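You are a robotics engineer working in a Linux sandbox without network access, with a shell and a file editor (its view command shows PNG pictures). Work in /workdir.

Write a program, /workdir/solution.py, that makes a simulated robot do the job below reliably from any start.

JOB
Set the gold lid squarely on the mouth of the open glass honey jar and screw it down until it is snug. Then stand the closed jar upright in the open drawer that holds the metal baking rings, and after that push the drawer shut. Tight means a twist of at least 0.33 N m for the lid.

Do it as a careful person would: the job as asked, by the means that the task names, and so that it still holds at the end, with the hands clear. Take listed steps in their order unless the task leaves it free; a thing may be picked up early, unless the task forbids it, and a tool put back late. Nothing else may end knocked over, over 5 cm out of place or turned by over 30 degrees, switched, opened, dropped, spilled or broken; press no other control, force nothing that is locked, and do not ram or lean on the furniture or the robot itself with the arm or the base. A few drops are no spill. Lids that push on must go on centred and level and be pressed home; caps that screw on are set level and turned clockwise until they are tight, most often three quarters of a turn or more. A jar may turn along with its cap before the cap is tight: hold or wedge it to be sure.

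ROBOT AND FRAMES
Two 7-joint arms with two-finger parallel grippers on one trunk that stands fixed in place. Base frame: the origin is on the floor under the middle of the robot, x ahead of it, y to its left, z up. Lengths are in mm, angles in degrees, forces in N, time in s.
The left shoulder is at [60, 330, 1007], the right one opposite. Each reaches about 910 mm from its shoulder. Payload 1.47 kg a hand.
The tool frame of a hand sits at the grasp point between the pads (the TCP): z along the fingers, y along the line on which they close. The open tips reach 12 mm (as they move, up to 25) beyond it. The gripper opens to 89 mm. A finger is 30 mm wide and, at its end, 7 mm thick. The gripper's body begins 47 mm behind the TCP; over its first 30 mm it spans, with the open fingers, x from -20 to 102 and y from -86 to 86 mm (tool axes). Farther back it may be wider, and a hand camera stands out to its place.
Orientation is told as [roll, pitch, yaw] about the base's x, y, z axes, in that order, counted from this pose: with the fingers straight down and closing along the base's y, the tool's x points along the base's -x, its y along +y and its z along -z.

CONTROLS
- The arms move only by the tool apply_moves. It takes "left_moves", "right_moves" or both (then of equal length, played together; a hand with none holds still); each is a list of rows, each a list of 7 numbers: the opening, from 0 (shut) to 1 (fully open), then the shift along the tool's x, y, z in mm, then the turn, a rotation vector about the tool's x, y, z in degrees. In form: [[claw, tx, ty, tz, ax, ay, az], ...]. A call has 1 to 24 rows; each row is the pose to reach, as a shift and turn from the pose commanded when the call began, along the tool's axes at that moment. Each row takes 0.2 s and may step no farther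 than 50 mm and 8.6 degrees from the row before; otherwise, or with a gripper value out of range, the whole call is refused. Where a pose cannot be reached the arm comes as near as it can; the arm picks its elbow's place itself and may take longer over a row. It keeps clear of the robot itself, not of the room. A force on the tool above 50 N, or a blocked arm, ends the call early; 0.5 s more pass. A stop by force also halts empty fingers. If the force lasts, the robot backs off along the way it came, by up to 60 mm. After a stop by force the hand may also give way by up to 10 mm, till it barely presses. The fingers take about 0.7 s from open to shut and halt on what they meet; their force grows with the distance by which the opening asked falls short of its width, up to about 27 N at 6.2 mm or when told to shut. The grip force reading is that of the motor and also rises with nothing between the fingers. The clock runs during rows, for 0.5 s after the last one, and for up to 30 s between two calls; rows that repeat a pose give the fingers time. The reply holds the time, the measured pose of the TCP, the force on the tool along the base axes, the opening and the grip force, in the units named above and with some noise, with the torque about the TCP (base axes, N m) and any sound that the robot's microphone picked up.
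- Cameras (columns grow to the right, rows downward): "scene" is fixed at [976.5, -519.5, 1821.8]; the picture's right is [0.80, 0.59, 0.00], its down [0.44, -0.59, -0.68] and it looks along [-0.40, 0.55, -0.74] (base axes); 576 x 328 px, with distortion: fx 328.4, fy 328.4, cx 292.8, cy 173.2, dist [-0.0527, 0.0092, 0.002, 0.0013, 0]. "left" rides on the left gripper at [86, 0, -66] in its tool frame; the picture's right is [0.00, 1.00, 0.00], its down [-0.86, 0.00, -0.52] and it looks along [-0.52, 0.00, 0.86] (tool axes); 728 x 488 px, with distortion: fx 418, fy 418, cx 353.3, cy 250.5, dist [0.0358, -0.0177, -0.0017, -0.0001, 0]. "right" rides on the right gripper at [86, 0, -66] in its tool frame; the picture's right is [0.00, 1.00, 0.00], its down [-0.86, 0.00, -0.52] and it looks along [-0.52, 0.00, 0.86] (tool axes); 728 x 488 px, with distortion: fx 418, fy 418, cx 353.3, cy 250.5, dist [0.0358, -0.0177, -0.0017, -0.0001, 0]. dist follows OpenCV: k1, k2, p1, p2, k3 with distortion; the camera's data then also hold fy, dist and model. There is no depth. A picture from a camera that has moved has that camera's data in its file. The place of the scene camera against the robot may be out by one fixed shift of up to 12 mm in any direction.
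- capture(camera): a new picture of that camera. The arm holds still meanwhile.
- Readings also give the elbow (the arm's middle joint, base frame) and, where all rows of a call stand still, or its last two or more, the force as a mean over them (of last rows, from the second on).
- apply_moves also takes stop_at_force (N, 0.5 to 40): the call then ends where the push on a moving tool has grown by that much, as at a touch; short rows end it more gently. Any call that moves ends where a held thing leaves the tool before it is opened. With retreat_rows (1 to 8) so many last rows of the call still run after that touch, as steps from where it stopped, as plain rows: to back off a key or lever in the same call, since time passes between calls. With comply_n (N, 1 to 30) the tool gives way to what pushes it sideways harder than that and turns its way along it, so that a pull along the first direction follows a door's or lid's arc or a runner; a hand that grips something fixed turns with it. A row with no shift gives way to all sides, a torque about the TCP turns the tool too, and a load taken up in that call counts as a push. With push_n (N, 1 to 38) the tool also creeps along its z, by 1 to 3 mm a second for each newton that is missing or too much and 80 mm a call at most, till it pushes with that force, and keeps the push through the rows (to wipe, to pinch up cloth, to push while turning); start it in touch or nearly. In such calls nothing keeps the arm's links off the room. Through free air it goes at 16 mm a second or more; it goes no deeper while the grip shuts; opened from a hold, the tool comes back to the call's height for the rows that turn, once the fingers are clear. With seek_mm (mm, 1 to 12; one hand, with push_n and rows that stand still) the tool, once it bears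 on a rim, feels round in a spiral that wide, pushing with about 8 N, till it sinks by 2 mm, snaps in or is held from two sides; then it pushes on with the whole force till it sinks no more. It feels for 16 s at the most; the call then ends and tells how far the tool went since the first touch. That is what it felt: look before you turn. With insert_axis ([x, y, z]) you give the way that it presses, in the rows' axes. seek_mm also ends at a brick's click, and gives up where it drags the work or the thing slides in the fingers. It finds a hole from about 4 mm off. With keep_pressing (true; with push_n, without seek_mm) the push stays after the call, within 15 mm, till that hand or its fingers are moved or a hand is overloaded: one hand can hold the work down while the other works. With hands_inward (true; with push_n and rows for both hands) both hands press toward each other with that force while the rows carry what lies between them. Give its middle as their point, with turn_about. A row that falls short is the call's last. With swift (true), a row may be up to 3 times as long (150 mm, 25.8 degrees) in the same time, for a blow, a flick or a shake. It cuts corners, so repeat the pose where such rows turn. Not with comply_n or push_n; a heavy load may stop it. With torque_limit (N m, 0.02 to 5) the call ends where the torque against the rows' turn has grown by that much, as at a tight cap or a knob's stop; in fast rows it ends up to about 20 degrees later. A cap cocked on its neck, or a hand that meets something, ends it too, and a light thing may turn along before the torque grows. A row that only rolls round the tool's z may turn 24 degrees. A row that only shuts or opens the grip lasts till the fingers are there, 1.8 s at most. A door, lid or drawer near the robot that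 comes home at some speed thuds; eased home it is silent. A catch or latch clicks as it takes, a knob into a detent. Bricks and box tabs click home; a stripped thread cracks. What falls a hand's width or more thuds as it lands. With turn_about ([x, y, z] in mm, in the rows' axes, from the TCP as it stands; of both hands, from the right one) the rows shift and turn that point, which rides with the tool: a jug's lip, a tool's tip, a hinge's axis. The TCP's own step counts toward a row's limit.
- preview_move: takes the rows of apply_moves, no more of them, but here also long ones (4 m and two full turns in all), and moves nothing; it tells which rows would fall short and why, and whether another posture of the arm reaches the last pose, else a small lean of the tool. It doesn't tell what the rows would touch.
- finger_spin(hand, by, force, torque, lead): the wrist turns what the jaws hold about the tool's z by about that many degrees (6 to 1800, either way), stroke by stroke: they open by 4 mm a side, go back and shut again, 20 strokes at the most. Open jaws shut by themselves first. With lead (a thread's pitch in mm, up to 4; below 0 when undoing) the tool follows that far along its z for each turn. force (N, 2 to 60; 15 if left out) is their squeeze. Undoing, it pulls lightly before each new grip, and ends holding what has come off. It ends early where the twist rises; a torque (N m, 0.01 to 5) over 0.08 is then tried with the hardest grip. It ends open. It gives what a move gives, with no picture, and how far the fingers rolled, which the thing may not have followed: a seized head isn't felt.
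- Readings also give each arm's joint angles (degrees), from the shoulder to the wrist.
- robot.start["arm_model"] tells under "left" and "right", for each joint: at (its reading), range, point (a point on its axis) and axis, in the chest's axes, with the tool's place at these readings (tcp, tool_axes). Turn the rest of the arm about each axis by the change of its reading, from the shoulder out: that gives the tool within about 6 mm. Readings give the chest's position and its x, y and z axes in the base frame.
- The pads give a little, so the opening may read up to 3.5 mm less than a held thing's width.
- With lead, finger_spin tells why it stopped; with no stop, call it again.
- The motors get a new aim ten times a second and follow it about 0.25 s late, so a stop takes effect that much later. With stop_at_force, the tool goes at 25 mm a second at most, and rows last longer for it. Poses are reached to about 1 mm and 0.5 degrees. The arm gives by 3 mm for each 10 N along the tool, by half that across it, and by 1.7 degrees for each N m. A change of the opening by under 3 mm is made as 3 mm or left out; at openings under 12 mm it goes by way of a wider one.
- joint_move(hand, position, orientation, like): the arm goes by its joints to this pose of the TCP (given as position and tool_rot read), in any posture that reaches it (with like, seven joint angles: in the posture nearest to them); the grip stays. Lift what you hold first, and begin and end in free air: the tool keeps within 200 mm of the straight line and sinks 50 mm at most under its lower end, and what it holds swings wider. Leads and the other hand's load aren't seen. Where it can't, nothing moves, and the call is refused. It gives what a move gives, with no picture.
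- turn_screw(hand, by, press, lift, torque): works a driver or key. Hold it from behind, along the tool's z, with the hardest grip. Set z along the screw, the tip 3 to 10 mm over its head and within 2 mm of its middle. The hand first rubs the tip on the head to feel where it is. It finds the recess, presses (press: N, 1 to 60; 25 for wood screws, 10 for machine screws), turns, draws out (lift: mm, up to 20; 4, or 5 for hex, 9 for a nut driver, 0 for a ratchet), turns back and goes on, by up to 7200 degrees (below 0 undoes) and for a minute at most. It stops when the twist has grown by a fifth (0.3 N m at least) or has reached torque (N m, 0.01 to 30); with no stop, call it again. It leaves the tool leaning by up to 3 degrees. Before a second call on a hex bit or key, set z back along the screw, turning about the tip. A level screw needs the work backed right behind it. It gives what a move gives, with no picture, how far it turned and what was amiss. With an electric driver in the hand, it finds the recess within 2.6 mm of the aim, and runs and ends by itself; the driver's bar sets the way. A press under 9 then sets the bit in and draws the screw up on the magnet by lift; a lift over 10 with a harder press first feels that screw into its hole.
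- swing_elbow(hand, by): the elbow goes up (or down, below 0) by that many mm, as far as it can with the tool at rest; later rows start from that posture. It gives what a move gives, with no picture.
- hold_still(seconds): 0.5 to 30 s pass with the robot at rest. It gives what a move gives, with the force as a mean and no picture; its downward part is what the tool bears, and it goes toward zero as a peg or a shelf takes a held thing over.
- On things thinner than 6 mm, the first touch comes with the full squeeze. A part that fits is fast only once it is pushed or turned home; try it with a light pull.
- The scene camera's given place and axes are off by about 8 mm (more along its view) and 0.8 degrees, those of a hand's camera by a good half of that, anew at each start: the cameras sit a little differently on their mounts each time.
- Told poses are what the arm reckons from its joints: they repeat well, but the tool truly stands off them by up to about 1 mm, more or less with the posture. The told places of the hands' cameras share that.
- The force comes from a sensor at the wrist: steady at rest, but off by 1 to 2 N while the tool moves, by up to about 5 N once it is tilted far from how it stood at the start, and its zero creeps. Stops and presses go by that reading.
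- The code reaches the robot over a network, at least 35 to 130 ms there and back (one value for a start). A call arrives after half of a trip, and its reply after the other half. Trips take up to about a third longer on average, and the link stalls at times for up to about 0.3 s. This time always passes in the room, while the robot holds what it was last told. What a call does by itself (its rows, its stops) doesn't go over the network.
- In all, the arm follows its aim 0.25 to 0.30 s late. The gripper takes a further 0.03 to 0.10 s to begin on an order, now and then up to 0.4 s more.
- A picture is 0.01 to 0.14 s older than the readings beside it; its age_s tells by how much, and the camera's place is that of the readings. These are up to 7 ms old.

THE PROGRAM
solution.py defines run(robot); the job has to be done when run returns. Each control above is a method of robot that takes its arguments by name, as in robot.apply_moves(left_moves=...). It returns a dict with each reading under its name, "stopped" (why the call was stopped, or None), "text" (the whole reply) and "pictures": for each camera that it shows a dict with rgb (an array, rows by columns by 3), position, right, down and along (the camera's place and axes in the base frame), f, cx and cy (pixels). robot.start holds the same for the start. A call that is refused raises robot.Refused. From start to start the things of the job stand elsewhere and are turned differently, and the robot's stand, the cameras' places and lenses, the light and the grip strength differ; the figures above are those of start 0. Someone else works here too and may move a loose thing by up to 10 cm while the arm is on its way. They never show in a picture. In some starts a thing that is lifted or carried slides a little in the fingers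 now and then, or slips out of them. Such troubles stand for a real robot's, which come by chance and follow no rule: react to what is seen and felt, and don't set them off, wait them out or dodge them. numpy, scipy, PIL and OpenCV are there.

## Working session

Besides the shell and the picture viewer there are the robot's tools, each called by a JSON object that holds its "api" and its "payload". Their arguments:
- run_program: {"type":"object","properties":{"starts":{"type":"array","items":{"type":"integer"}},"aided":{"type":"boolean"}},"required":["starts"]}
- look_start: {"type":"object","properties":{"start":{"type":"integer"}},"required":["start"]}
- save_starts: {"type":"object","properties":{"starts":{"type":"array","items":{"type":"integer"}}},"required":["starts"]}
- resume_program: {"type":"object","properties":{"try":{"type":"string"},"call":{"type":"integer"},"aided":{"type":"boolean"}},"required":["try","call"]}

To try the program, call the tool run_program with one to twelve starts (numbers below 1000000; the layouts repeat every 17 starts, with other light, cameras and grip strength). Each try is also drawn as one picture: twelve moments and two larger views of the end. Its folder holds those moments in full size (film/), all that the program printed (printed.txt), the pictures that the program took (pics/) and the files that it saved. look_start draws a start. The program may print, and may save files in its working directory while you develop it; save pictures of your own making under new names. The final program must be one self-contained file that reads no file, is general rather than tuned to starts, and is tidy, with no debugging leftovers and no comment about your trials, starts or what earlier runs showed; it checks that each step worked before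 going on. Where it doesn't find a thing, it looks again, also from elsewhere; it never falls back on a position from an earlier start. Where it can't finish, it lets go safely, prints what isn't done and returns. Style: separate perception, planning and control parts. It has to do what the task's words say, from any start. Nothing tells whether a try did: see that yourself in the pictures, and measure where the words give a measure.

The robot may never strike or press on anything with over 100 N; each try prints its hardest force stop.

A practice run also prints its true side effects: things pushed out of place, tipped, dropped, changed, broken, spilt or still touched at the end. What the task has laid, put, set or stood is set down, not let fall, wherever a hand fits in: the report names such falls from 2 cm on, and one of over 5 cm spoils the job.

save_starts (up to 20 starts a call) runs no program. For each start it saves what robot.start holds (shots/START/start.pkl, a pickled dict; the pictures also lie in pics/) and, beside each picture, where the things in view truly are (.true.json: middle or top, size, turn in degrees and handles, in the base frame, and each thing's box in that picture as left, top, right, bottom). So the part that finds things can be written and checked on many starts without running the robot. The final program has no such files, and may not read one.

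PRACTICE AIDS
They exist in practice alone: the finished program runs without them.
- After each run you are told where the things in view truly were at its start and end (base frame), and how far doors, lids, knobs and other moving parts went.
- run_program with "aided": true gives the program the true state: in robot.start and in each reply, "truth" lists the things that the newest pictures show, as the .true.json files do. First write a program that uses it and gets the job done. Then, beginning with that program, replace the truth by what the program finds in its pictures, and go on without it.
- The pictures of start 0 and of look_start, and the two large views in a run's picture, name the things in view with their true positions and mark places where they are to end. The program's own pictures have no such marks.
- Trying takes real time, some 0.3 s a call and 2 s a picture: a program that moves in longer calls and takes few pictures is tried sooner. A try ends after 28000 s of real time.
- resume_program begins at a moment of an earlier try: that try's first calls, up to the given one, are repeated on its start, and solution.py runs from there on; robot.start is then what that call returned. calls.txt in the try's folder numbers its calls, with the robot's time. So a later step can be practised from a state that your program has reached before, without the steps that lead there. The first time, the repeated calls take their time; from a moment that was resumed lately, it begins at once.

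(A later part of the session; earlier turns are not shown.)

```bash
cd /workdir && cat src/f_plan.py
```

```text
# ------------------------------------------------------------------------------------------------
# Planning
# ------------------------------------------------------------------------------------------------

TRAVEL_HEIGHT = 1130.0
STANDOFF = 100.0
CARRY_LIFT = 22.0
HOLD_HEIGHT, HOLD_TILT, HOLD_SHORT = 44.0, 77.0, 4.0
STROKE = 70.0
LID_SUNK = 10.0


@dataclass(frozen=True)
class Pose:
    """A pose of the tool, or an array of them.

    The heading is where the camera's side faces; the tilt swings the fingers from straight down
    toward that heading.
    """
    position: np.ndarray
    heading: np.ndarray
    tilt: np.ndarray

    @property
    def axes(self):
        heading, tilt = np.broadcast_arrays(self.heading, np.radians(self.tilt))
        x = direction(heading) * np.cos(tilt)[..., None] + UP * np.sin(tilt)[..., None]
        y = direction(heading - 90)
        return np.stack([x, y, np.cross(x, y)], -1)

    @classmethod
    def with_point(cls, tool_point, at, heading, tilt):
        """The pose that puts a point of the tool at a point of the room."""
        axes = cls(at, heading, tilt).axes
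        return cls(at - (axes @ np.asarray(tool_point, float)[..., None])[..., 0], heading, tilt)

    def spread(self):
        shape = np.broadcast_shapes(self.position.shape[:-1], np.shape(self.heading), np.shape(self.tilt))
        return Pose(np.broadcast_to(self.position, shape + (3,)),
                    np.broadcast_to(self.heading, shape), np.broadcast_to(self.tilt, shape))

    def __getitem__(self, index):
        full = self.spread()
        return Pose(full.position[index], full.heading[index], full.tilt[index])

    def moved(self, shift=0.0, turn=0.0):
        return Pose(self.position + shift, self.heading + turn, self.tilt)

    def backed(self, distance=STANDOFF):
        return self.moved(-distance * self.axes[..., 2])


@dataclass(frozen=True)
class Room:
    """What the arms keep clear of, as boxes (low corner, high corner) in the counter's frame."""
    counter: Counter
    boxes: tuple = (((-7, -2000, 0), (900, 2000, WORKTOP)),
                    ((WORKTOP_DEPTH, -2000, 0), (900, 2000, 1600)))

    def with_drawer(self, drawer):
        left, right = drawer.middle + DRAWER_HALF_WIDTH, drawer.middle - DRAWER_HALF_WIDTH
        panel = ((drawer.front - PANEL_THICKNESS, right - 20, 680), (drawer.front, left + 20, PANEL_TOP))
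        return replace(self, boxes=self.boxes + (panel, ((drawer.front, right, 700), (0, left, DRAWER_RIM))))

    def with_thing(self, kind, foot):
        foot, half = self.counter.local(foot), kind.radius * np.array([1, 1, 0])
        return replace(self, boxes=self.boxes + ((foot - half, foot + half + UP * kind.height),))

    def with_balls(self, centres, radii):
        centres, half = self.counter.local(centres), 0.9 * radii[:, None]
        return replace(self, boxes=self.boxes + tuple(zip(centres - half, centres + half)))

    def clearance(self, centres, radii):
        local = self.counter.local(centres)
        gaps = [np.linalg.norm(local - np.clip(local, low, high), axis=-1) for low, high in self.boxes]
        return (np.min(gaps, 0) - radii).min(-1)


class Arm:
    """The kinematics and the bulk of one arm. Methods take many postures at once."""
    HAND_BALLS = np.array([(0, 50, -14, 11), (0, -50, -14, 11), (0, 58, -32, 15), (0, -58, -32, 15),
                           (0, 70, -54, 16), (0, -70, -54, 16), (0, 35, -67, 20), (0, -35, -67, 20),
                           (0, 0, -67, 20), (0, 28, -98, 33), (0, -28, -98, 33), (0, 0, -135, 42),
                           (0, 0, -185, 45), (0, 0, -240, 45), (-37, 0, -95, 19), (-37, 0, -110, 19),
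                           (55, 0, -72, 15), (93, 0, -80, 22)], float)

    def __init__(self, start, side):
        model = start["arm_model"][side]
        chest, frame = np.array(start["chest position"]), np.array(start["chest axes"])
        self.rest = np.array(model["at"], float)
        self.low, self.high = np.array(model["range"], float).T
        self.points = chest + np.array(model["point"]) @ frame
        self.hinges = unit(np.array(model["axis"]) @ frame)
        self.tcp = chest + np.array(model["tcp"]) @ frame
        self.tool = Rotation.from_matrix((np.array(model["tool_axes"]) @ frame).T).as_matrix()
        self.shoulder = self.points[0]
        self.length = np.linalg.norm(np.diff(self.points[[0, 3, 5]], axis=0), axis=1).sum()

    def bearing(self, position):
        return heading_of(position - self.shoulder)

    def forward(self, joints):
        """The tool's position and axes, and each joint's point and hinge."""
        turn = np.radians(joints - self.rest)[..., None, None]
        rotation, shift = np.tile(np.eye(3), (len(joints), 1, 1)), 0.0
        points, hinges = [], []
        for j, (point, hinge) in enumerate(zip(self.points, self.hinges)):
            points.append(rotation @ point + shift)
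            hinges.append(rotation @ hinge)
            k = np.cross(np.eye(3), hinge)
            rotation = rotation @ (np.eye(3) + np.sin(turn[:, j]) * k + (1 - np.cos(turn[:, j])) * (k @ k))
            shift = points[-1] - rotation @ point
        return rotation @ self.tcp + shift, rotation @ self.tool, np.stack(points, 1), np.stack(hinges, 1)

    def solve(self, poses):
        """Elbow-up joint angles for a row of poses, and by how much each pose is missed."""
        axes, bearing = poses.axes, self.bearing(poses.position)
        joints = np.tile([0.0, 20, 0, 80, 0, 60, 0], (len(bearing), 1))
        joints[:, 0] = np.sign(self.hinges[0, 2]) * bearing
        joints[:, 6] = np.sign(self.hinges[0, 2]) * -wrap(poses.heading - bearing)
        weights = np.array([1, 1, 0.2, 1, 1, 1, 1])
        for _ in range(30):
            tcp, tool, points, hinges = self.forward(joints)
            turn = Rotation.from_matrix(axes @ tool.transpose(0, 2, 1)).as_rotvec()
            miss = np.hstack([(poses.position - tcp) / 300, turn])
            jacobian = np.concatenate([np.cross(hinges, tcp[:, None] - points) / 300, hinges], 2)
            jacobian *= weights[:, None]
            normal = jacobian.transpose(0, 2, 1) @ jacobian + 1e-3 * np.eye(6)
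            step = np.degrees(jacobian @ np.linalg.solve(normal, miss[..., None]))[..., 0] * weights
            step *= 15 / np.maximum(np.abs(step).max(1, keepdims=True), 15)
            joints = np.clip(joints + step, self.low, self.high)
        return joints, 300 * np.linalg.norm(miss, axis=1)

    def balls(self, joints):
        """Centres and radii of balls that cover the hand, the forearm and the elbow."""
        tcp, tool, points, _ = self.forward(joints)
        hand = tcp[:, None] + self.HAND_BALLS[:, :3] @ tool.transpose(0, 2, 1)
        forearm = np.linspace(points[:, 5], points[:, 3], 6, axis=1)
        return np.concatenate([hand, forearm], 1), np.r_[self.HAND_BALLS[:, 3], np.linspace(48, 70, 6)]

    def gate(self, pose):
        """A pose in free air above this one, drawn toward the shoulder so that it is in reach."""
        outward = at_height(pose.position - self.shoulder, 0)
        wrist = at_height(pose.backed(247).position - self.shoulder, 0)
        excess = np.maximum(np.linalg.norm(wrist, axis=-1, keepdims=True) - 480 - np.asarray(pose.tilt)[..., None], 0)
        height = np.maximum(pose.position[..., 2:], TRAVEL_HEIGHT)
        return replace(pose, position=at_height(pose.position, height) - excess * unit(outward))

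    def strain(self, room, *poses):
        """How near the worst of these poses comes to a limit or an obstacle; infinite beyond."""
        worst = 0.0
        for pose in poses:
            pose = pose.spread()
            tried = np.linalg.norm(pose.backed(247).position - self.shoulder, axis=-1) < self.length + 80
            tried &= np.isfinite(worst)
            strain = np.full(tried.shape, np.inf)
            if tried.any():
                joints, miss = self.solve(pose[tried])
                centres, radii = self.balls(joints)
                stretch = np.linalg.norm(centres[:, len(self.HAND_BALLS)] - self.shoulder, axis=1) / self.length
                play = np.minimum(joints - self.low, self.high - joints).min(1)
                clearance = room.clearance(centres, radii)
                cost = (2 * ramp(stretch, 0.88, 0.985) + ramp(-play, -35, -6) + 2 * ramp(-clearance, -35, -4)
                        + np.abs(joints[:, [4, 6]]).sum(1) / 200)
                strain[tried] = np.where((miss < 2) & (stretch < 0.985) & (play > 6) & (clearance > 4), cost, np.inf)
            worst = np.maximum(worst, strain)
        return worst

    def strain_of_visit(self, room, grip):
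        return self.strain(room, grip, grip.backed(), self.gate(grip.backed()))


def cheapest(poses, costs):
    """The pose of least cost with that cost; (None, inf) if there is none."""
    index = np.unravel_index(np.argmin(costs), costs.shape)
    return (poses[index], costs[index]) if np.isfinite(costs[index]) else (None, np.inf)


def pinch_pose(kind, foot, heading, tilt):
    """The pose in which the fingertips' lowest corners reach down to the thing's pinch height."""
    tilt = np.asarray(tilt, float)
    on_tips = np.stack(np.broadcast_arrays(-tilt / 4, 0, 20), -1)
    height = kind.pinch_height + (15 - tilt / 4) * np.sin(np.radians(tilt))
    return Pose.with_point(on_tips, foot + UP * height[..., None], heading, tilt)


def hold_pose(foot, heading):
    return Pose(foot + UP * HOLD_HEIGHT - HOLD_SHORT * direction(heading), heading, HOLD_TILT)


def plan_look(arms, room, target, tilts, height=1240.0):
    """Choose an arm and a pose that aim a hand's camera at the target from that height."""
    headings = room.counter.heading + np.array([0, -20, 20, -40, 40, -60, 60])[:, None]
    sight = Pose(target, headings, np.array(tilts)).axes @ CAMERA_AXES[:, 2]
    camera = target + sight * (height - target[2]) / sight[..., 2:]
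    poses = Pose.with_point(CAMERA_PLACE, camera, headings, np.array(tilts))
    liking = np.abs(headings - room.counter.heading) / 20 + np.arange(len(tilts)) / 2
    options = [(side, *cheapest(poses, arm.strain(room, poses, arm.gate(poses)) + liking))
               for side, arm in arms.items()]
    side, pose, _ = min(options, key=lambda option: option[2])
    return side, pose


def plan_pinch(arm, room, kind, feet, tilt, penalties=0.0):
    """The best way to pinch a thing at any one of these feet: the pose, the foot and the cost."""
    feet = np.reshape(feet, (-1, 1, 3))
    widest = 120 if tilt == 0 else 60
    poses = pinch_pose(kind, feet, arm.bearing(feet) + np.arange(-widest, widest + 1, 15), tilt)
    costs = arm.strain_of_visit(room, poses) + np.reshape(penalties, (-1, 1))
    pose, cost = cheapest(poses, costs)
    return pose, feet[costs.min(1).argmin(), 0], cost


@dataclass(frozen=True)
class Carry:
    """How one hand takes a thing up and where it sets it down."""
    side: str
    pick: Pose
    place: Pose
    goal: np.ndarray
    cost: float


def plan_carry(arms, room, kind, foot, goals, penalties=0.0):
    """Choose the arm, the tilt and the goal for carrying a thing, or give None."""
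    carries = []
    for (side, arm), tilt in product(arms.items(), (15, 25, 35, 45)):
        pick, _, pick_cost = plan_pinch(arm, room, kind, foot, tilt)
        if pick is not None:
            place, goal, place_cost = plan_pinch(arm, room, kind, goals, tilt, penalties)
            if place is not None:
                carries.append(Carry(side, pick, place, goal, pick_cost + place_cost + abs(tilt - 25) / 30))
    return min(carries, key=lambda carry: carry.cost, default=None)


def plan_stowing(arms, room, foot, drawer):
    """Plan the carry of the closed jar to a roomy place in the drawer, clear of the counter's edge."""
    inward = room.counter.local(drawer.places)[:, 0]
    room_left = np.minimum(drawer.room, -10 - inward)
    best = np.argsort(-room_left)[:30:3]
    best = best[room_left[best] > JAR_RADIUS + 10]
    if len(best) == 0:
        return None
    return plan_carry(arms, room, CLOSED_JAR, foot, drawer.places[best], -room_left[best] / 10)


def distance_to_hold(point, foot, heading):
    """How far a point lies from the line along which the holder reaches for the jar."""
    offset, forward = at_height(point - foot, 0), direction(heading)
    along = np.clip((offset * forward).sum(-1, keepdims=True), -350, 0)
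    return np.linalg.norm(offset - along * forward, axis=-1)


@dataclass(frozen=True)
class Capping:
    """Where the jar is closed and by which hands; fetch brings it there, if it is not there yet."""
    foot: np.ndarray
    holder: str
    capper: str
    heading: float
    fetch: Carry


def plan_capping(arms, room, jar, lid, drawer):
    """Choose where to close the jar, preferably where it stands, or give None."""
    feet = room.counter.grid(np.arange(60, 200, 30), np.arange(-900, 900, 25), WORKTOP).reshape(-1, 3)
    feet = np.vstack([jar, feet])[:, None]
    distances = np.linalg.norm(feet - jar, axis=-1)
    turns = np.array([0, -15, 15])
    options = []
    for holder, capper in (SIDES, SIDES[::-1]):
        headings = arms[holder].bearing(feet) + turns
        grip = pinch_pose(LID, feet + UP * (OPEN_JAR.height - LID_SUNK), headings, 0)
        lid_room = distance_to_hold(lid, feet, headings)
        costs = (arms[holder].strain_of_visit(room, hold_pose(feet, headings))
                 + arms[capper].strain(room, grip.backed(50), grip.moved(turn=STROKE / 2), grip.moved(turn=-STROKE / 2))
                 + np.where(lid_room > 140, 2 * ramp(-lid_room, -200, -140), np.inf)
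                 + np.where(distances > 0, 3 + distances / 300, 0) + np.abs(turns) / 30
                 + min(plan_pinch(arms[capper], room, LID, lid, 0)[2], 8))
        options += [(cost.min(), index, holder, capper, heading[cost.argmin()])
                    for index, (cost, heading) in enumerate(zip(costs, headings)) if np.isfinite(cost.min())]
    for _, index, holder, capper, heading in sorted(options)[:20]:
        foot = feet[index, 0]
        fetch = plan_carry(arms, room.with_thing(LID, lid), OPEN_JAR, jar, foot) if index else None
        if (fetch or not index) and plan_stowing(arms, room, foot, drawer):
            return Capping(foot, holder, capper, heading, fetch)
    return None


def plan_lid_fetch(arms, room, lid, capping):
    """Plan to bring the lid to where the capper can pinch it with its fingers straight down."""
    goals = room.counter.grid(np.arange(60, 200, 40), np.arange(-900, 900, 40), WORKTOP).reshape(-1, 3)
    capper = arms[capping.capper]
    costs = capper.strain_of_visit(room, pinch_pose(LID, goals, capper.bearing(goals), 0))
    costs += np.where(distance_to_hold(goals, capping.foot, capping.heading) > 180, 0, np.inf)
    costs += np.linalg.norm(goals - lid, axis=1) / 150
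    best = np.argsort(costs)[:6]
    return plan_carry(arms, room, LID, lid, goals[best], costs[best])


def plan_push(arms, room, drawer):
    """Choose an arm and the pose in which its shut fingertips touch the drawer's panel."""
    offsets = np.arange(-200, 201, 50)[:, None, None]
    turns, tilts = np.array([0, -20, 20])[:, None], np.array([60, 45, 75, 35])
    contacts = room.counter.grid([drawer.front - PANEL_THICKNESS], drawer.middle + offsets.ravel(), PANEL_TOP - 25)
    poses = Pose.with_point((14, 0, 25), contacts[0, :, None, None], room.counter.heading + turns, tilts)
    inward = direction(room.counter.heading)
    liking = np.abs(offsets) / 150 + np.abs(turns) / 15 + np.abs(tilts - 60) / 40
    options = [(side, *cheapest(poses, liking + np.maximum(
        arm.strain_of_visit(room.with_drawer(drawer), poses.moved(-25 * inward)),
        arm.strain(room, poses.moved((SHUT_FRONT - drawer.front + 5) * inward)))))
        for side, arm in arms.items()]
    side, pose, _ = min(options, key=lambda option: option[2])
    return side, pose
```

```bash
cd /workdir && cat src/g_control.py; cat devrun.py dev.py solution.py
```

```text
# ------------------------------------------------------------------------------------------------
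# Control
# ------------------------------------------------------------------------------------------------

FINGERS_DOWN = np.diag([-1.0, 1.0, -1.0])
GUARD_FORCE = 7.0


class Trouble(Exception):
    """A step did not work. The hands can back out, and the step can be tried again."""


class Link:
    """The robot and its newest readings."""

    def __init__(self, robot):
        self.robot, self.reply = robot, robot.start

    def call(self, control, **arguments):
        """Run a control that moves or waits. Tells why it was stopped, if it was."""
        try:
            self.reply = getattr(self.robot, control)(**arguments)
        except self.robot.Refused as refusal:
            raise Trouble(f"{control} was refused: {refusal}") from None
        return self.reply["stopped"]

    def picture(self, camera):
        return self.robot.capture(camera=camera)["pictures"][camera]


class Hand:
    """One arm with its gripper and its camera."""

    def __init__(self, link, side):
        self.link, self.side = link, side
        self.arm = Arm(link.robot.start, side)
        self.opening = 1.0
        self.mount, self.tint = np.zeros(6), None
        self.load = None
        self.way_back = []
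        outward = np.copysign(30, self.arm.shoulder[1])
        self.parked = Pose(at_height(self.arm.shoulder + 380 * direction(outward), 1200), outward, 0.0)

    def reading(self, name):
        return np.array(self.link.reply[f"{self.side}_{name}"], float)

    @property
    def position(self):
        return self.reading("position")

    @property
    def axes(self):
        return Rotation.from_euler("xyz", self.reading("tool_rot"), degrees=True).as_matrix() @ FINGERS_DOWN

    @property
    def pose(self):
        x, y, z = self.axes.T
        return Pose(self.position, heading_of(y) + 90, np.degrees(np.arctan2(x[2], -z[2])))

    def rest(self):
        self.link.call("hold_still", seconds=0.5)

    def look(self):
        place, axes = camera_pose(self.mount)
        return View(self.link.picture(self.side), self.position + self.axes @ place, self.axes @ axes, self.tint)

    def play(self, steps, **options):
        """Run rows of shifts and turns. Tells whether a limit on force or twist ended them."""
        rows = [[self.opening, *map(float, step)] for step in steps]
        stopped = self.link.call("apply_moves", **{f"{self.side}_moves": rows}, **options)
        if self.load and self.opening == 0 and self.reading("finger_gap") < self.load.pinch_width - 8:
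            name, self.load = self.load.name, None
            raise Trouble(f"the {name} slipped out of the {self.side} hand")
        return bool(stopped)

    def glide(self, pose, pace, force=None):
        """Go straight toward a pose, by pace a row. Tells whether a touch ended the move."""
        here = self.pose
        start, end = (self.arm.bearing(p.position) + wrap(p.heading - self.arm.bearing(p.position))
                      for p in (here, pose))
        turn = np.hypot(end - start, pose.tilt - here.tilt)
        count = int(max(np.linalg.norm(pose.position - here.position) / pace, turn / 6)) + 1
        part = np.minimum(np.arange(1, count + 2) / count, 1)
        way = Pose(here.position + part[:, None] * (pose.position - here.position),
                   start + part * (end - start), here.tilt + part * (pose.tilt - here.tilt))
        options = {"stop_at_force": float(force)} if force else {}
        for rows in np.array_split(np.arange(len(part)), (len(part) + 23) // 24):
            shifts = (way[rows].position - self.position) @ self.axes
            turns = Rotation.from_matrix(self.axes.T @ way[rows].axes).as_rotvec(degrees=True)
            if self.play(np.hstack([shifts, turns]), **options):
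                return True
        return False

    def move(self, pose, guarded=False):
        """Go straight to a pose; a guarded move is slow and ends at a light touch."""
        if self.glide(pose, 18 if self.load or guarded else 35, GUARD_FORCE if guarded else None):
            raise Trouble(f"the {self.side} hand met something on its way")
        if np.linalg.norm(self.position - pose.position) > 6:
            raise Trouble(f"the {self.side} hand fell short of its aim")

    def travel(self, pose):
        """Take the empty hand to a pose by way of free air."""
        if self.position[2] < TRAVEL_HEIGHT - 10:
            self.glide(self.arm.gate(self.pose), 35)
        gate = self.arm.gate(pose)
        joints, _ = self.arm.solve(gate[None])
        angles = Rotation.from_matrix(gate.axes @ FINGERS_DOWN).as_euler("xyz", degrees=True)
        if self.link.call("joint_move", hand=self.side, position=gate.position.tolist(),
                          orientation=angles.tolist(), like=joints[0].tolist()):
            raise Trouble(f"the {self.side} arm was stopped on its way")
        if np.linalg.norm(self.position - pose.position) > 3:
            self.move(pose)

    def park(self):
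        if np.linalg.norm(self.position - self.parked.position) > 10:
            self.travel(self.parked)

    def set_opening(self, opening):
        self.opening = opening
        self.play(np.zeros((1, 6)))

    def grip(self, name, width):
        self.set_opening(0.0)
        if abs(self.reading("finger_gap") - width) > 4.5:
            raise Trouble(f"the {self.side} hand did not get a proper hold of the {name}")

    def set_down(self, pose):
        """Lower the load until it stands, at about the height that this pose expects."""
        touched = (self.glide(pose.moved(6 * UP), 18, GUARD_FORCE)
                   or self.glide(pose.moved(-8 * UP), 1.2, 3.5))
        if not touched or self.position[2] > pose.position[2] + 16:
            raise Trouble(f"the {self.load.name} did not come to stand where it should")

    def let_go(self, distance=STANDOFF):
        self.load, self.way_back = None, []
        self.set_opening(1.0)
        self.glide(self.pose.backed(distance), 25)

    def back_out(self):
        """Put a load back where it was taken up, let go and draw back."""
        if self.load:
            try:
                for pose in reversed(self.way_back[1:]):
                    self.move(pose, guarded=True)
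                self.set_down(self.way_back[0])
            except Trouble as trouble:
                print(f"While putting back: {trouble}.")
        if self.opening < 1 or self.position[2] < TRAVEL_HEIGHT - STANDOFF:
            self.let_go()

    def carry(self, *poses):
        """Take the load through these poses, and remember the way."""
        for pose in poses:
            self.move(pose)
            self.way_back.append(pose)
"""dev wrapper: logs everything to files in the run folder"""
import sys,pickle,traceback,time,builtins
def main(robot,entry=None):
    import dev, numpy as np
    np.set_printoptions(suppress=True,linewidth=200)
    log=open('log.txt','w'); out=[]
    def P(*a):
        s=' '.join(map(str,a)); log.write('## '+s+'\n'); log.flush()
        if s[:1].isupper(): out.append(s)
    dev.print=P
    views=[]; n=[0]
    class R:
        start=robot.start; Refused=robot.Refused
        def __getattr__(s,name):
            def f(**kw):
                n[0]+=1
                side=kw.get('hand') or kw.get('camera') or ('left' if 'left_moves' in kw else 'right' if 'right_moves' in kw else None)
                try: r=getattr(robot,name)(**kw)
                except robot.Refused as e: n[0]-=1; log.write(f'{name} REFUSED {e} {kw}\n'); raise
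                if name=='capture':
                    tr=[(t['name'],t.get('centre'),t.get('tilt'),t.get('yaw')) for t in r.get('truth',[]) if t['name'] in('lid','honey jar')]
                    log.write(f'{n[0]} capture {side} {tr}\n'); R.truth=r.get('truth')
                else:
                    o={k:v for k,v in kw.items() if not k.endswith('moves') and k not in('hand','position','orientation','like')}
                    extra=[x for x in r['text'].split('\n') if not x.startswith(('left_','right_','chest','clock','left joints','right joints'))]
                    st=''
                    for h in ([side] if side else ['left','right']):
                        st+=f" {h[0]} p{r[h+'_position']} r{r[h+'_tool_rot']} F{r[h+'_contact_force']} T{r[h+'_wrist_torque'][2]} g{r[h+'_finger_gap']} q{[round(a) for a in r[h+'_joint angles']]}"
                    log.write(f"{n[0]} t{r['clock']} {name[:5]}{st} {o or ''} {extra or ''}\n")
                log.flush(); return r
            return f
    look=dev.Hand.look
    def lk(self):
        v=look(self); views.append(dict(n=n[0],side=self.side,position=v.position,axes=v.axes,tint=self.tint,p=self.position,R=self.axes,mount=self.mount,truth=getattr(R,'truth',None))); return v
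    dev.Hand.look=lk
    t=time.time()
    try: (entry or dev.run)(R())
    except Exception: out.append(traceback.format_exc()[-900:]); log.write(traceback.format_exc())
    pickle.dump(views,open('views.pkl','wb'))
    print('\n'.join(out)[-1200:], f'[{n[0]} calls, {time.time()-t:.0f} s]')
import glob
_src=''.join(open(f).read() for f in sorted(glob.glob('/workdir/src/*.py')))
exec(compile(_src,'/workdir/w/all.py','exec'))
open('/workdir/w/all.py','w').write(_src)
import sys
sys.path.insert(0,'/workdir')
def run(robot):
    import devrun
    devrun.main(robot)
```

```bash
cd /workdir && cat src/h_job.py
```

```text
# ------------------------------------------------------------------------------------------------
# The job
# ------------------------------------------------------------------------------------------------

SNUG_TWIST = 0.46
LEAST_TWIST = 0.38
THREAD_PITCH = 3.0


class Job:
    """The steps of the job. Each raises Trouble where its check fails."""

    def __init__(self, robot):
        self.link = Link(robot)
        self.hands = {side: Hand(self.link, side) for side in SIDES}
        self.arms = {side: hand.arm for side, hand in self.hands.items()}
        self.counter = self.drawer = None
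        self.last_seen = {}

    @property
    def room(self):
        return Room(self.counter).with_drawer(self.drawer) if self.drawer else Room(self.counter)

    def take_turn(self, side):
        """Give one hand the workplace to itself."""
        self.hands[SIDES[side == "left"]].park()
        return self.hands[side]

    def back_out(self):
        for hand in sorted(self.hands.values(), key=lambda hand: hand.pose.tilt):
            hand.back_out()

    # Looking around

    def aim(self, sides, target, tilts):
        """Point a hand's camera at a target. Gives the hand, or None if none can."""
        side, pose = plan_look({side: self.arms[side] for side in sides}, self.room, target, tilts)
        if pose is None:
            return None
        self.take_turn(side).travel(pose)
        return self.hands[side]

    def along_counter(self, origin, inward, z):
        """Places along the counter, beginning with the one nearest to the origin."""
        along = self.counter.local(origin)[1] + np.array([0, -200, 200, -400, 400])
        return self.counter.grid([inward], along, z)[0]

    def find_counter(self):
        self.counter = find_counter([View(picture) for picture in self.link.robot.start["pictures"].values()])
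        for hand in self.hands.values():
            if self.counter is None:
                self.take_turn(hand.side).travel(replace(hand.parked, heading=0.0, tilt=45.0))
                self.counter = find_counter([hand.look(), View(self.link.picture("scene"))])
        if self.counter is None:
            raise Trouble("the counter is not to be seen")

    def calibrate(self, hand):
        """Look at the hand's own fingers against the worktop, to learn how its camera sits."""
        best = 0.35
        for target in self.along_counter(hand.arm.shoulder, 260, WORKTOP):
            if best < 0.7 and self.aim([hand.side], target, (50, 60, 70)):
                picture = self.link.picture(hand.side)
                mount, share = fit_mount(picture, hand.reading("finger_gap"))
                if share > best:
                    best, hand.mount, hand.tint = share, mount, worktop_tint(picture)
        if hand.tint is None:
            raise Trouble(f"the {hand.side} camera does not show its fingers clearly")

    def find_drawer(self):
        """Look down along the counter's front; this also tells the counter's edge more exactly."""
        sweeps = [self.along_counter(self.arms[side].shoulder, -95, DRAWER_RIM) for side in ("right", "left")]
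        known = self.drawer.places[np.argsort(-self.drawer.room)[:1]] if self.drawer else []
        for target in [*known, *np.concatenate(sweeps)]:
            hand = self.aim(SIDES, at_height(target, DRAWER_RIM), (30, 38))
            if hand:
                view = hand.look()
                counter = find_counter([view])
                agrees = counter and abs(counter.heading - self.counter.heading) < 4
                drawer = agrees and find_drawer(view, counter)
                if drawer:
                    self.counter, self.drawer = counter, drawer
                    return
        raise Trouble("no open drawer with rings is to be seen")

    def places_to_look(self, kind):
        hint = search(View(self.link.picture("scene")), self.counter, kind)
        for place in (hint, self.last_seen.get(kind)):
            if place is not None:
                yield SIDES, place
        for side, place in product(SIDES, self.along_counter(np.array([600, 0, 0]), 180, WORKTOP)):
            yield [side], place

    def find(self, *kinds):
        """The feet of these things on the worktop, as a hand's camera sees them now."""
        found = {}
        for wanted in kinds:
            places = self.places_to_look(wanted)
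            while wanted not in found:
                sides, place = next(places, (None, None))
                if place is None:
                    raise Trouble(f"the {wanted.name} is not to be seen on the worktop")
                hand = self.aim(sides, place, (40, 50, 60, 70))
                if hand:
                    view = hand.look()
                    feet = {kind: spot(view, self.counter, kind) for kind in kinds}
                    found.update({kind: foot for kind, foot in feet.items() if foot is not None})
        self.last_seen.update(found)
        return [found[kind] for kind in kinds]

    def survey(self):
        self.find_counter()
        for side in ("left", "right"):
            self.calibrate(self.hands[side])
        self.find_drawer()

    # Taking things up

    def reach_for(self, hand, kind, foot, grip):
        """Bring the open fingers round a thing, checking on the way that it still stands there.

        Gives the foot as last seen, and the grip pose that goes with it.
        """
        hand.travel(grip.backed())
        seen = spot(hand.look(), self.counter, kind)
        if seen is not None:
            self.last_seen[kind] = seen
        if seen is None or np.linalg.norm(seen - foot) > 20:
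            raise Trouble(f"the {kind.name} is no longer where it was")
        hand.move(grip.moved(seen - foot).backed())
        hand.move(grip.moved(seen - foot), guarded=True)
        close, _, share = fit_thing(hand.look(), kind, seen, 5)
        print('reach', kind.name, (seen - foot).round(1), (close - seen).round(1), round(share, 2))
        if share < kind.least_share / 2 or np.linalg.norm(close - seen) > 8:
            raise Trouble(f"the {kind.name} is not between the fingers")
        grip = grip.moved(close - foot)
        hand.move(grip)
        return close, grip

    def pick(self, hand, kind, foot, grip):
        _, grip = self.reach_for(hand, kind, foot, grip)
        hand.grip(kind.name, kind.pinch_width)
        hand.load, hand.way_back = kind, [grip]
        return grip

    def shift(self, kind, foot, carry):
        """Carry a thing, upright and just above the worktop, to its goal and stand it there."""
        if carry is None:
            raise Trouble(f"no hand can bring the {kind.name} to where it is needed")
        hand = self.take_turn(carry.side)
        lifted = self.pick(hand, kind, foot, carry.pick).moved(CARRY_LIFT * UP)
        hand.carry(lifted, replace(carry.place, position=at_height(carry.place.position, lifted.position[2])))
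        hand.set_down(carry.place)
        hand.let_go()
        self.last_seen[kind] = carry.goal
        return hand

    # Closing the jar

    def arrange(self):
        """Get jar and lid to stand where both hands can work on them."""
        jar, lid = self.find(OPEN_JAR, LID)
        capping = plan_capping(self.arms, self.room, jar, lid, self.drawer)
        if capping is None:
            raise Trouble("there is no place where both hands can reach the jar")
        if capping.fetch:
            self.shift(OPEN_JAR, jar, capping.fetch)
        room = self.room.with_thing(OPEN_JAR, capping.foot)
        if plan_pinch(self.arms[capping.capper], room, LID, lid, 0)[0] is None:
            self.shift(LID, lid, plan_lid_fetch(self.arms, room, lid, capping))
        return capping

    def hold_jar(self, capping):
        """Grip the jar from the side. Gives its foot as the holder's camera sees it."""
        holder = self.take_turn(capping.holder)
        foot, _ = self.reach_for(holder, OPEN_JAR, capping.foot, hold_pose(capping.foot, capping.heading))
        holder.grip("jar", 2 * OPEN_JAR.radius)
        holder.rest()
        foot, _, share = fit_thing(holder.look(), MOUTH, foot, 4, rise=0.5)
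        print('mouth', foot.round(2), round(share, 2))
        if share < MOUTH.least_share:
            raise Trouble("the jar's mouth is not to be seen")
        return foot

    def bring_lid(self, capping, foot):
        """Take up the lid and bring it in from the side, to just above the mouth."""
        holder, capper = self.hands[capping.holder], self.hands[capping.capper]
        centres, radii = holder.arm.balls(holder.reading("joint angles")[None])
        room = self.room.with_thing(OPEN_JAR, foot).with_balls(centres[0], radii)
        lid = self.last_seen[LID]
        grip, _, _ = plan_pinch(capper.arm, room, LID, lid, 0)
        if grip is None:
            raise Trouble("the lid cannot be taken up beside the jar")
        grip = self.pick(capper, LID, lid, grip)
        hover = pinch_pose(LID, foot + UP * (OPEN_JAR.height + 8), capping.heading, 0)
        aside = direction(capping.heading + 90)
        capper.carry(grip.backed(), hover.moved(110 * aside * np.sign((lid - foot) @ aside)), hover)

    def lid_pose(self, holder, expected):
        """The lid's foot and its lean as the holder's camera sees them."""
        foot, lean, share = fit_thing(holder.look(), LID, expected, 6, rise=3, lean=4)
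        print('lid', (foot - expected).round(2), lean.round(1), round(share, 2))
        if share < LID.least_share:
            raise Trouble("the lid is not to be seen over the jar")
        return foot, np.linalg.norm(lean)

    def seat_lid(self, holder, capper, foot):
        """Centre the lid by sight and lower it until it rests on the thread."""
        hover = capper.way_back[-1]
        for _ in range(3):
            for _ in range(6):
                lid, lean = self.lid_pose(holder, foot + UP * (OPEN_JAR.height + 8))
                if lean > 5:
                    raise Trouble("the lid hangs askew in the fingers")
                error = at_height(foot - lid, 0)
                hover = replace(hover, position=capper.position + error)
                if np.linalg.norm(error) < 0.45:
                    break
                capper.move(hover)
            drop = lid[2] - (foot[2] + OPEN_JAR.height - LID_SUNK + THREAD_PITCH)
            capper.glide(hover.moved(-(drop + 5) * UP), 1.5, 3)
            print('seat', round(hover.position[2] - capper.position[2] - drop, 2), capper.reading("contact_force"))
            if hover.position[2] - capper.position[2] > drop - 2.5:
                return
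            capper.move(hover)
        raise Trouble("the lid does not go over the jar's neck")

    def screw_down(self, capper, heading):
        """Turn the lid clockwise, stroke by stroke, until it is snug. Gives the twist reached."""
        capper.load = None
        seat, turned, best, near_tight = capper.position, 0.0, 0.0, False
        zero = capper.reading("wrist_torque")[2]
        while turned < 720:
            left = wrap(capper.pose.heading - heading) + STROKE / 2
            if left < 6:
                capper.set_opening(0.8)
                capper.move(Pose(seat - UP * THREAD_PITCH * turned / 360, heading + STROKE / 2, 0.0))
                zero = capper.reading("wrist_torque")[2]
                capper.grip("lid", LID.pinch_width)
                continue
            before = capper.pose.heading
            if near_tight:
                capper.play([[0, 0, 0, 0, 0, 3]] * 2)
            else:
                turns = np.linspace(0, left, int(left / 5) + 2)[1:]
                near_tight = capper.play([[0, 0, 0, 0, 0, turn] for turn in turns], push_n=4, torque_limit=0.12)
            turned += wrap(before - capper.pose.heading)
            twist = capper.reading("wrist_torque")[2] - zero
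            print('turn', round(turned), round(twist, 2), near_tight, capper.position.round(1), capper.reading("contact_force"))
            best = max(best, twist)
            if best >= SNUG_TWIST:
                return best
        raise Trouble("the lid does not get tight")

    def close_jar(self):
        capping = self.arrange()
        holder, capper = self.hands[capping.holder], self.hands[capping.capper]
        foot = self.hold_jar(capping)
        self.bring_lid(capping, foot)
        self.seat_lid(holder, capper, foot)
        self.lid_pose(holder, foot + UP * (OPEN_JAR.height - LID_SUNK))
        twist = self.screw_down(capper, capping.heading)
        capper.let_go(45)
        self.lid_pose(holder, foot + UP * (OPEN_JAR.height - LID_SUNK))
        holder.let_go()
        holder.park()
        self.last_seen[CLOSED_JAR] = foot
        print(f"The lid is on, with a twist of {twist:.2f} N m.")

    # Putting it away

    def stow_jar(self):
        self.find_drawer()
        jar, = self.find(CLOSED_JAR)
        hand = self.shift(CLOSED_JAR, jar, plan_stowing(self.arms, self.room, jar, self.drawer))
        hand.look()
        print("The jar stands in the drawer.")

    def shut_drawer(self):
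        side, touch = plan_push(self.arms, Room(self.counter), self.drawer)
        if touch is None:
            raise Trouble("no hand can reach the drawer's front")
        hand, inward = self.take_turn(side), direction(self.counter.heading)
        travel = SHUT_FRONT - self.drawer.front
        hand.travel(touch.moved(-25 * inward).backed())
        hand.set_opening(0.0)
        hand.move(touch.moved(-25 * inward), guarded=True)
        hand.glide(touch.moved(10 * inward), 2, 3)
        print('touch', ((hand.position - touch.position) @ inward).round(1), hand.reading("contact_force") @ inward)
        hand.glide(touch.moved((travel - 12) * inward), 10, 38)
        print('push', ((hand.position - touch.position) @ inward - travel).round(1), hand.reading("contact_force") @ inward)
        hand.glide(touch.moved((travel + 15) * inward), 1.2, 20)
        print('home', ((hand.position - touch.position) @ inward - travel).round(1), hand.reading("contact_force") @ inward)
        hand.glide(hand.pose.moved(-40 * inward), 20)
        hand.let_go()
        self.aim(SIDES, self.counter.world([-60, self.drawer.middle + 150, DRAWER_RIM]), (30, 38)).look()
        print("The drawer is shut.")


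def persist(job, step, tries):
    """Try a step until it works, backing out after each failure. Tells whether it worked."""
    for _ in range(tries):
        try:
            step()
            return True
        except Trouble as trouble:
            print(f"Trouble: {trouble}.")
        try:
            job.back_out()
        except Trouble as trouble:
            print(f"While backing out: {trouble}.")
    return False


def park_hands(job):
    for hand in job.hands.values():
        hand.park()


def run(robot):
    job = Job(robot)
    steps = (("find the counter and the drawer", job.survey, 2),
             ("screw the lid onto the jar", job.close_jar, 3),
             ("stand the jar in the drawer", job.stow_jar, 2),
             ("push the drawer shut", job.shut_drawer, 2))
    for number, (_, step, tries) in enumerate(steps):
        if not persist(job, step, tries):
            print("Not done: " + "; ".join(name for name, _, _ in steps[number:]) + ".")
            break
    persist(job, lambda: park_hands(job), 2)
```

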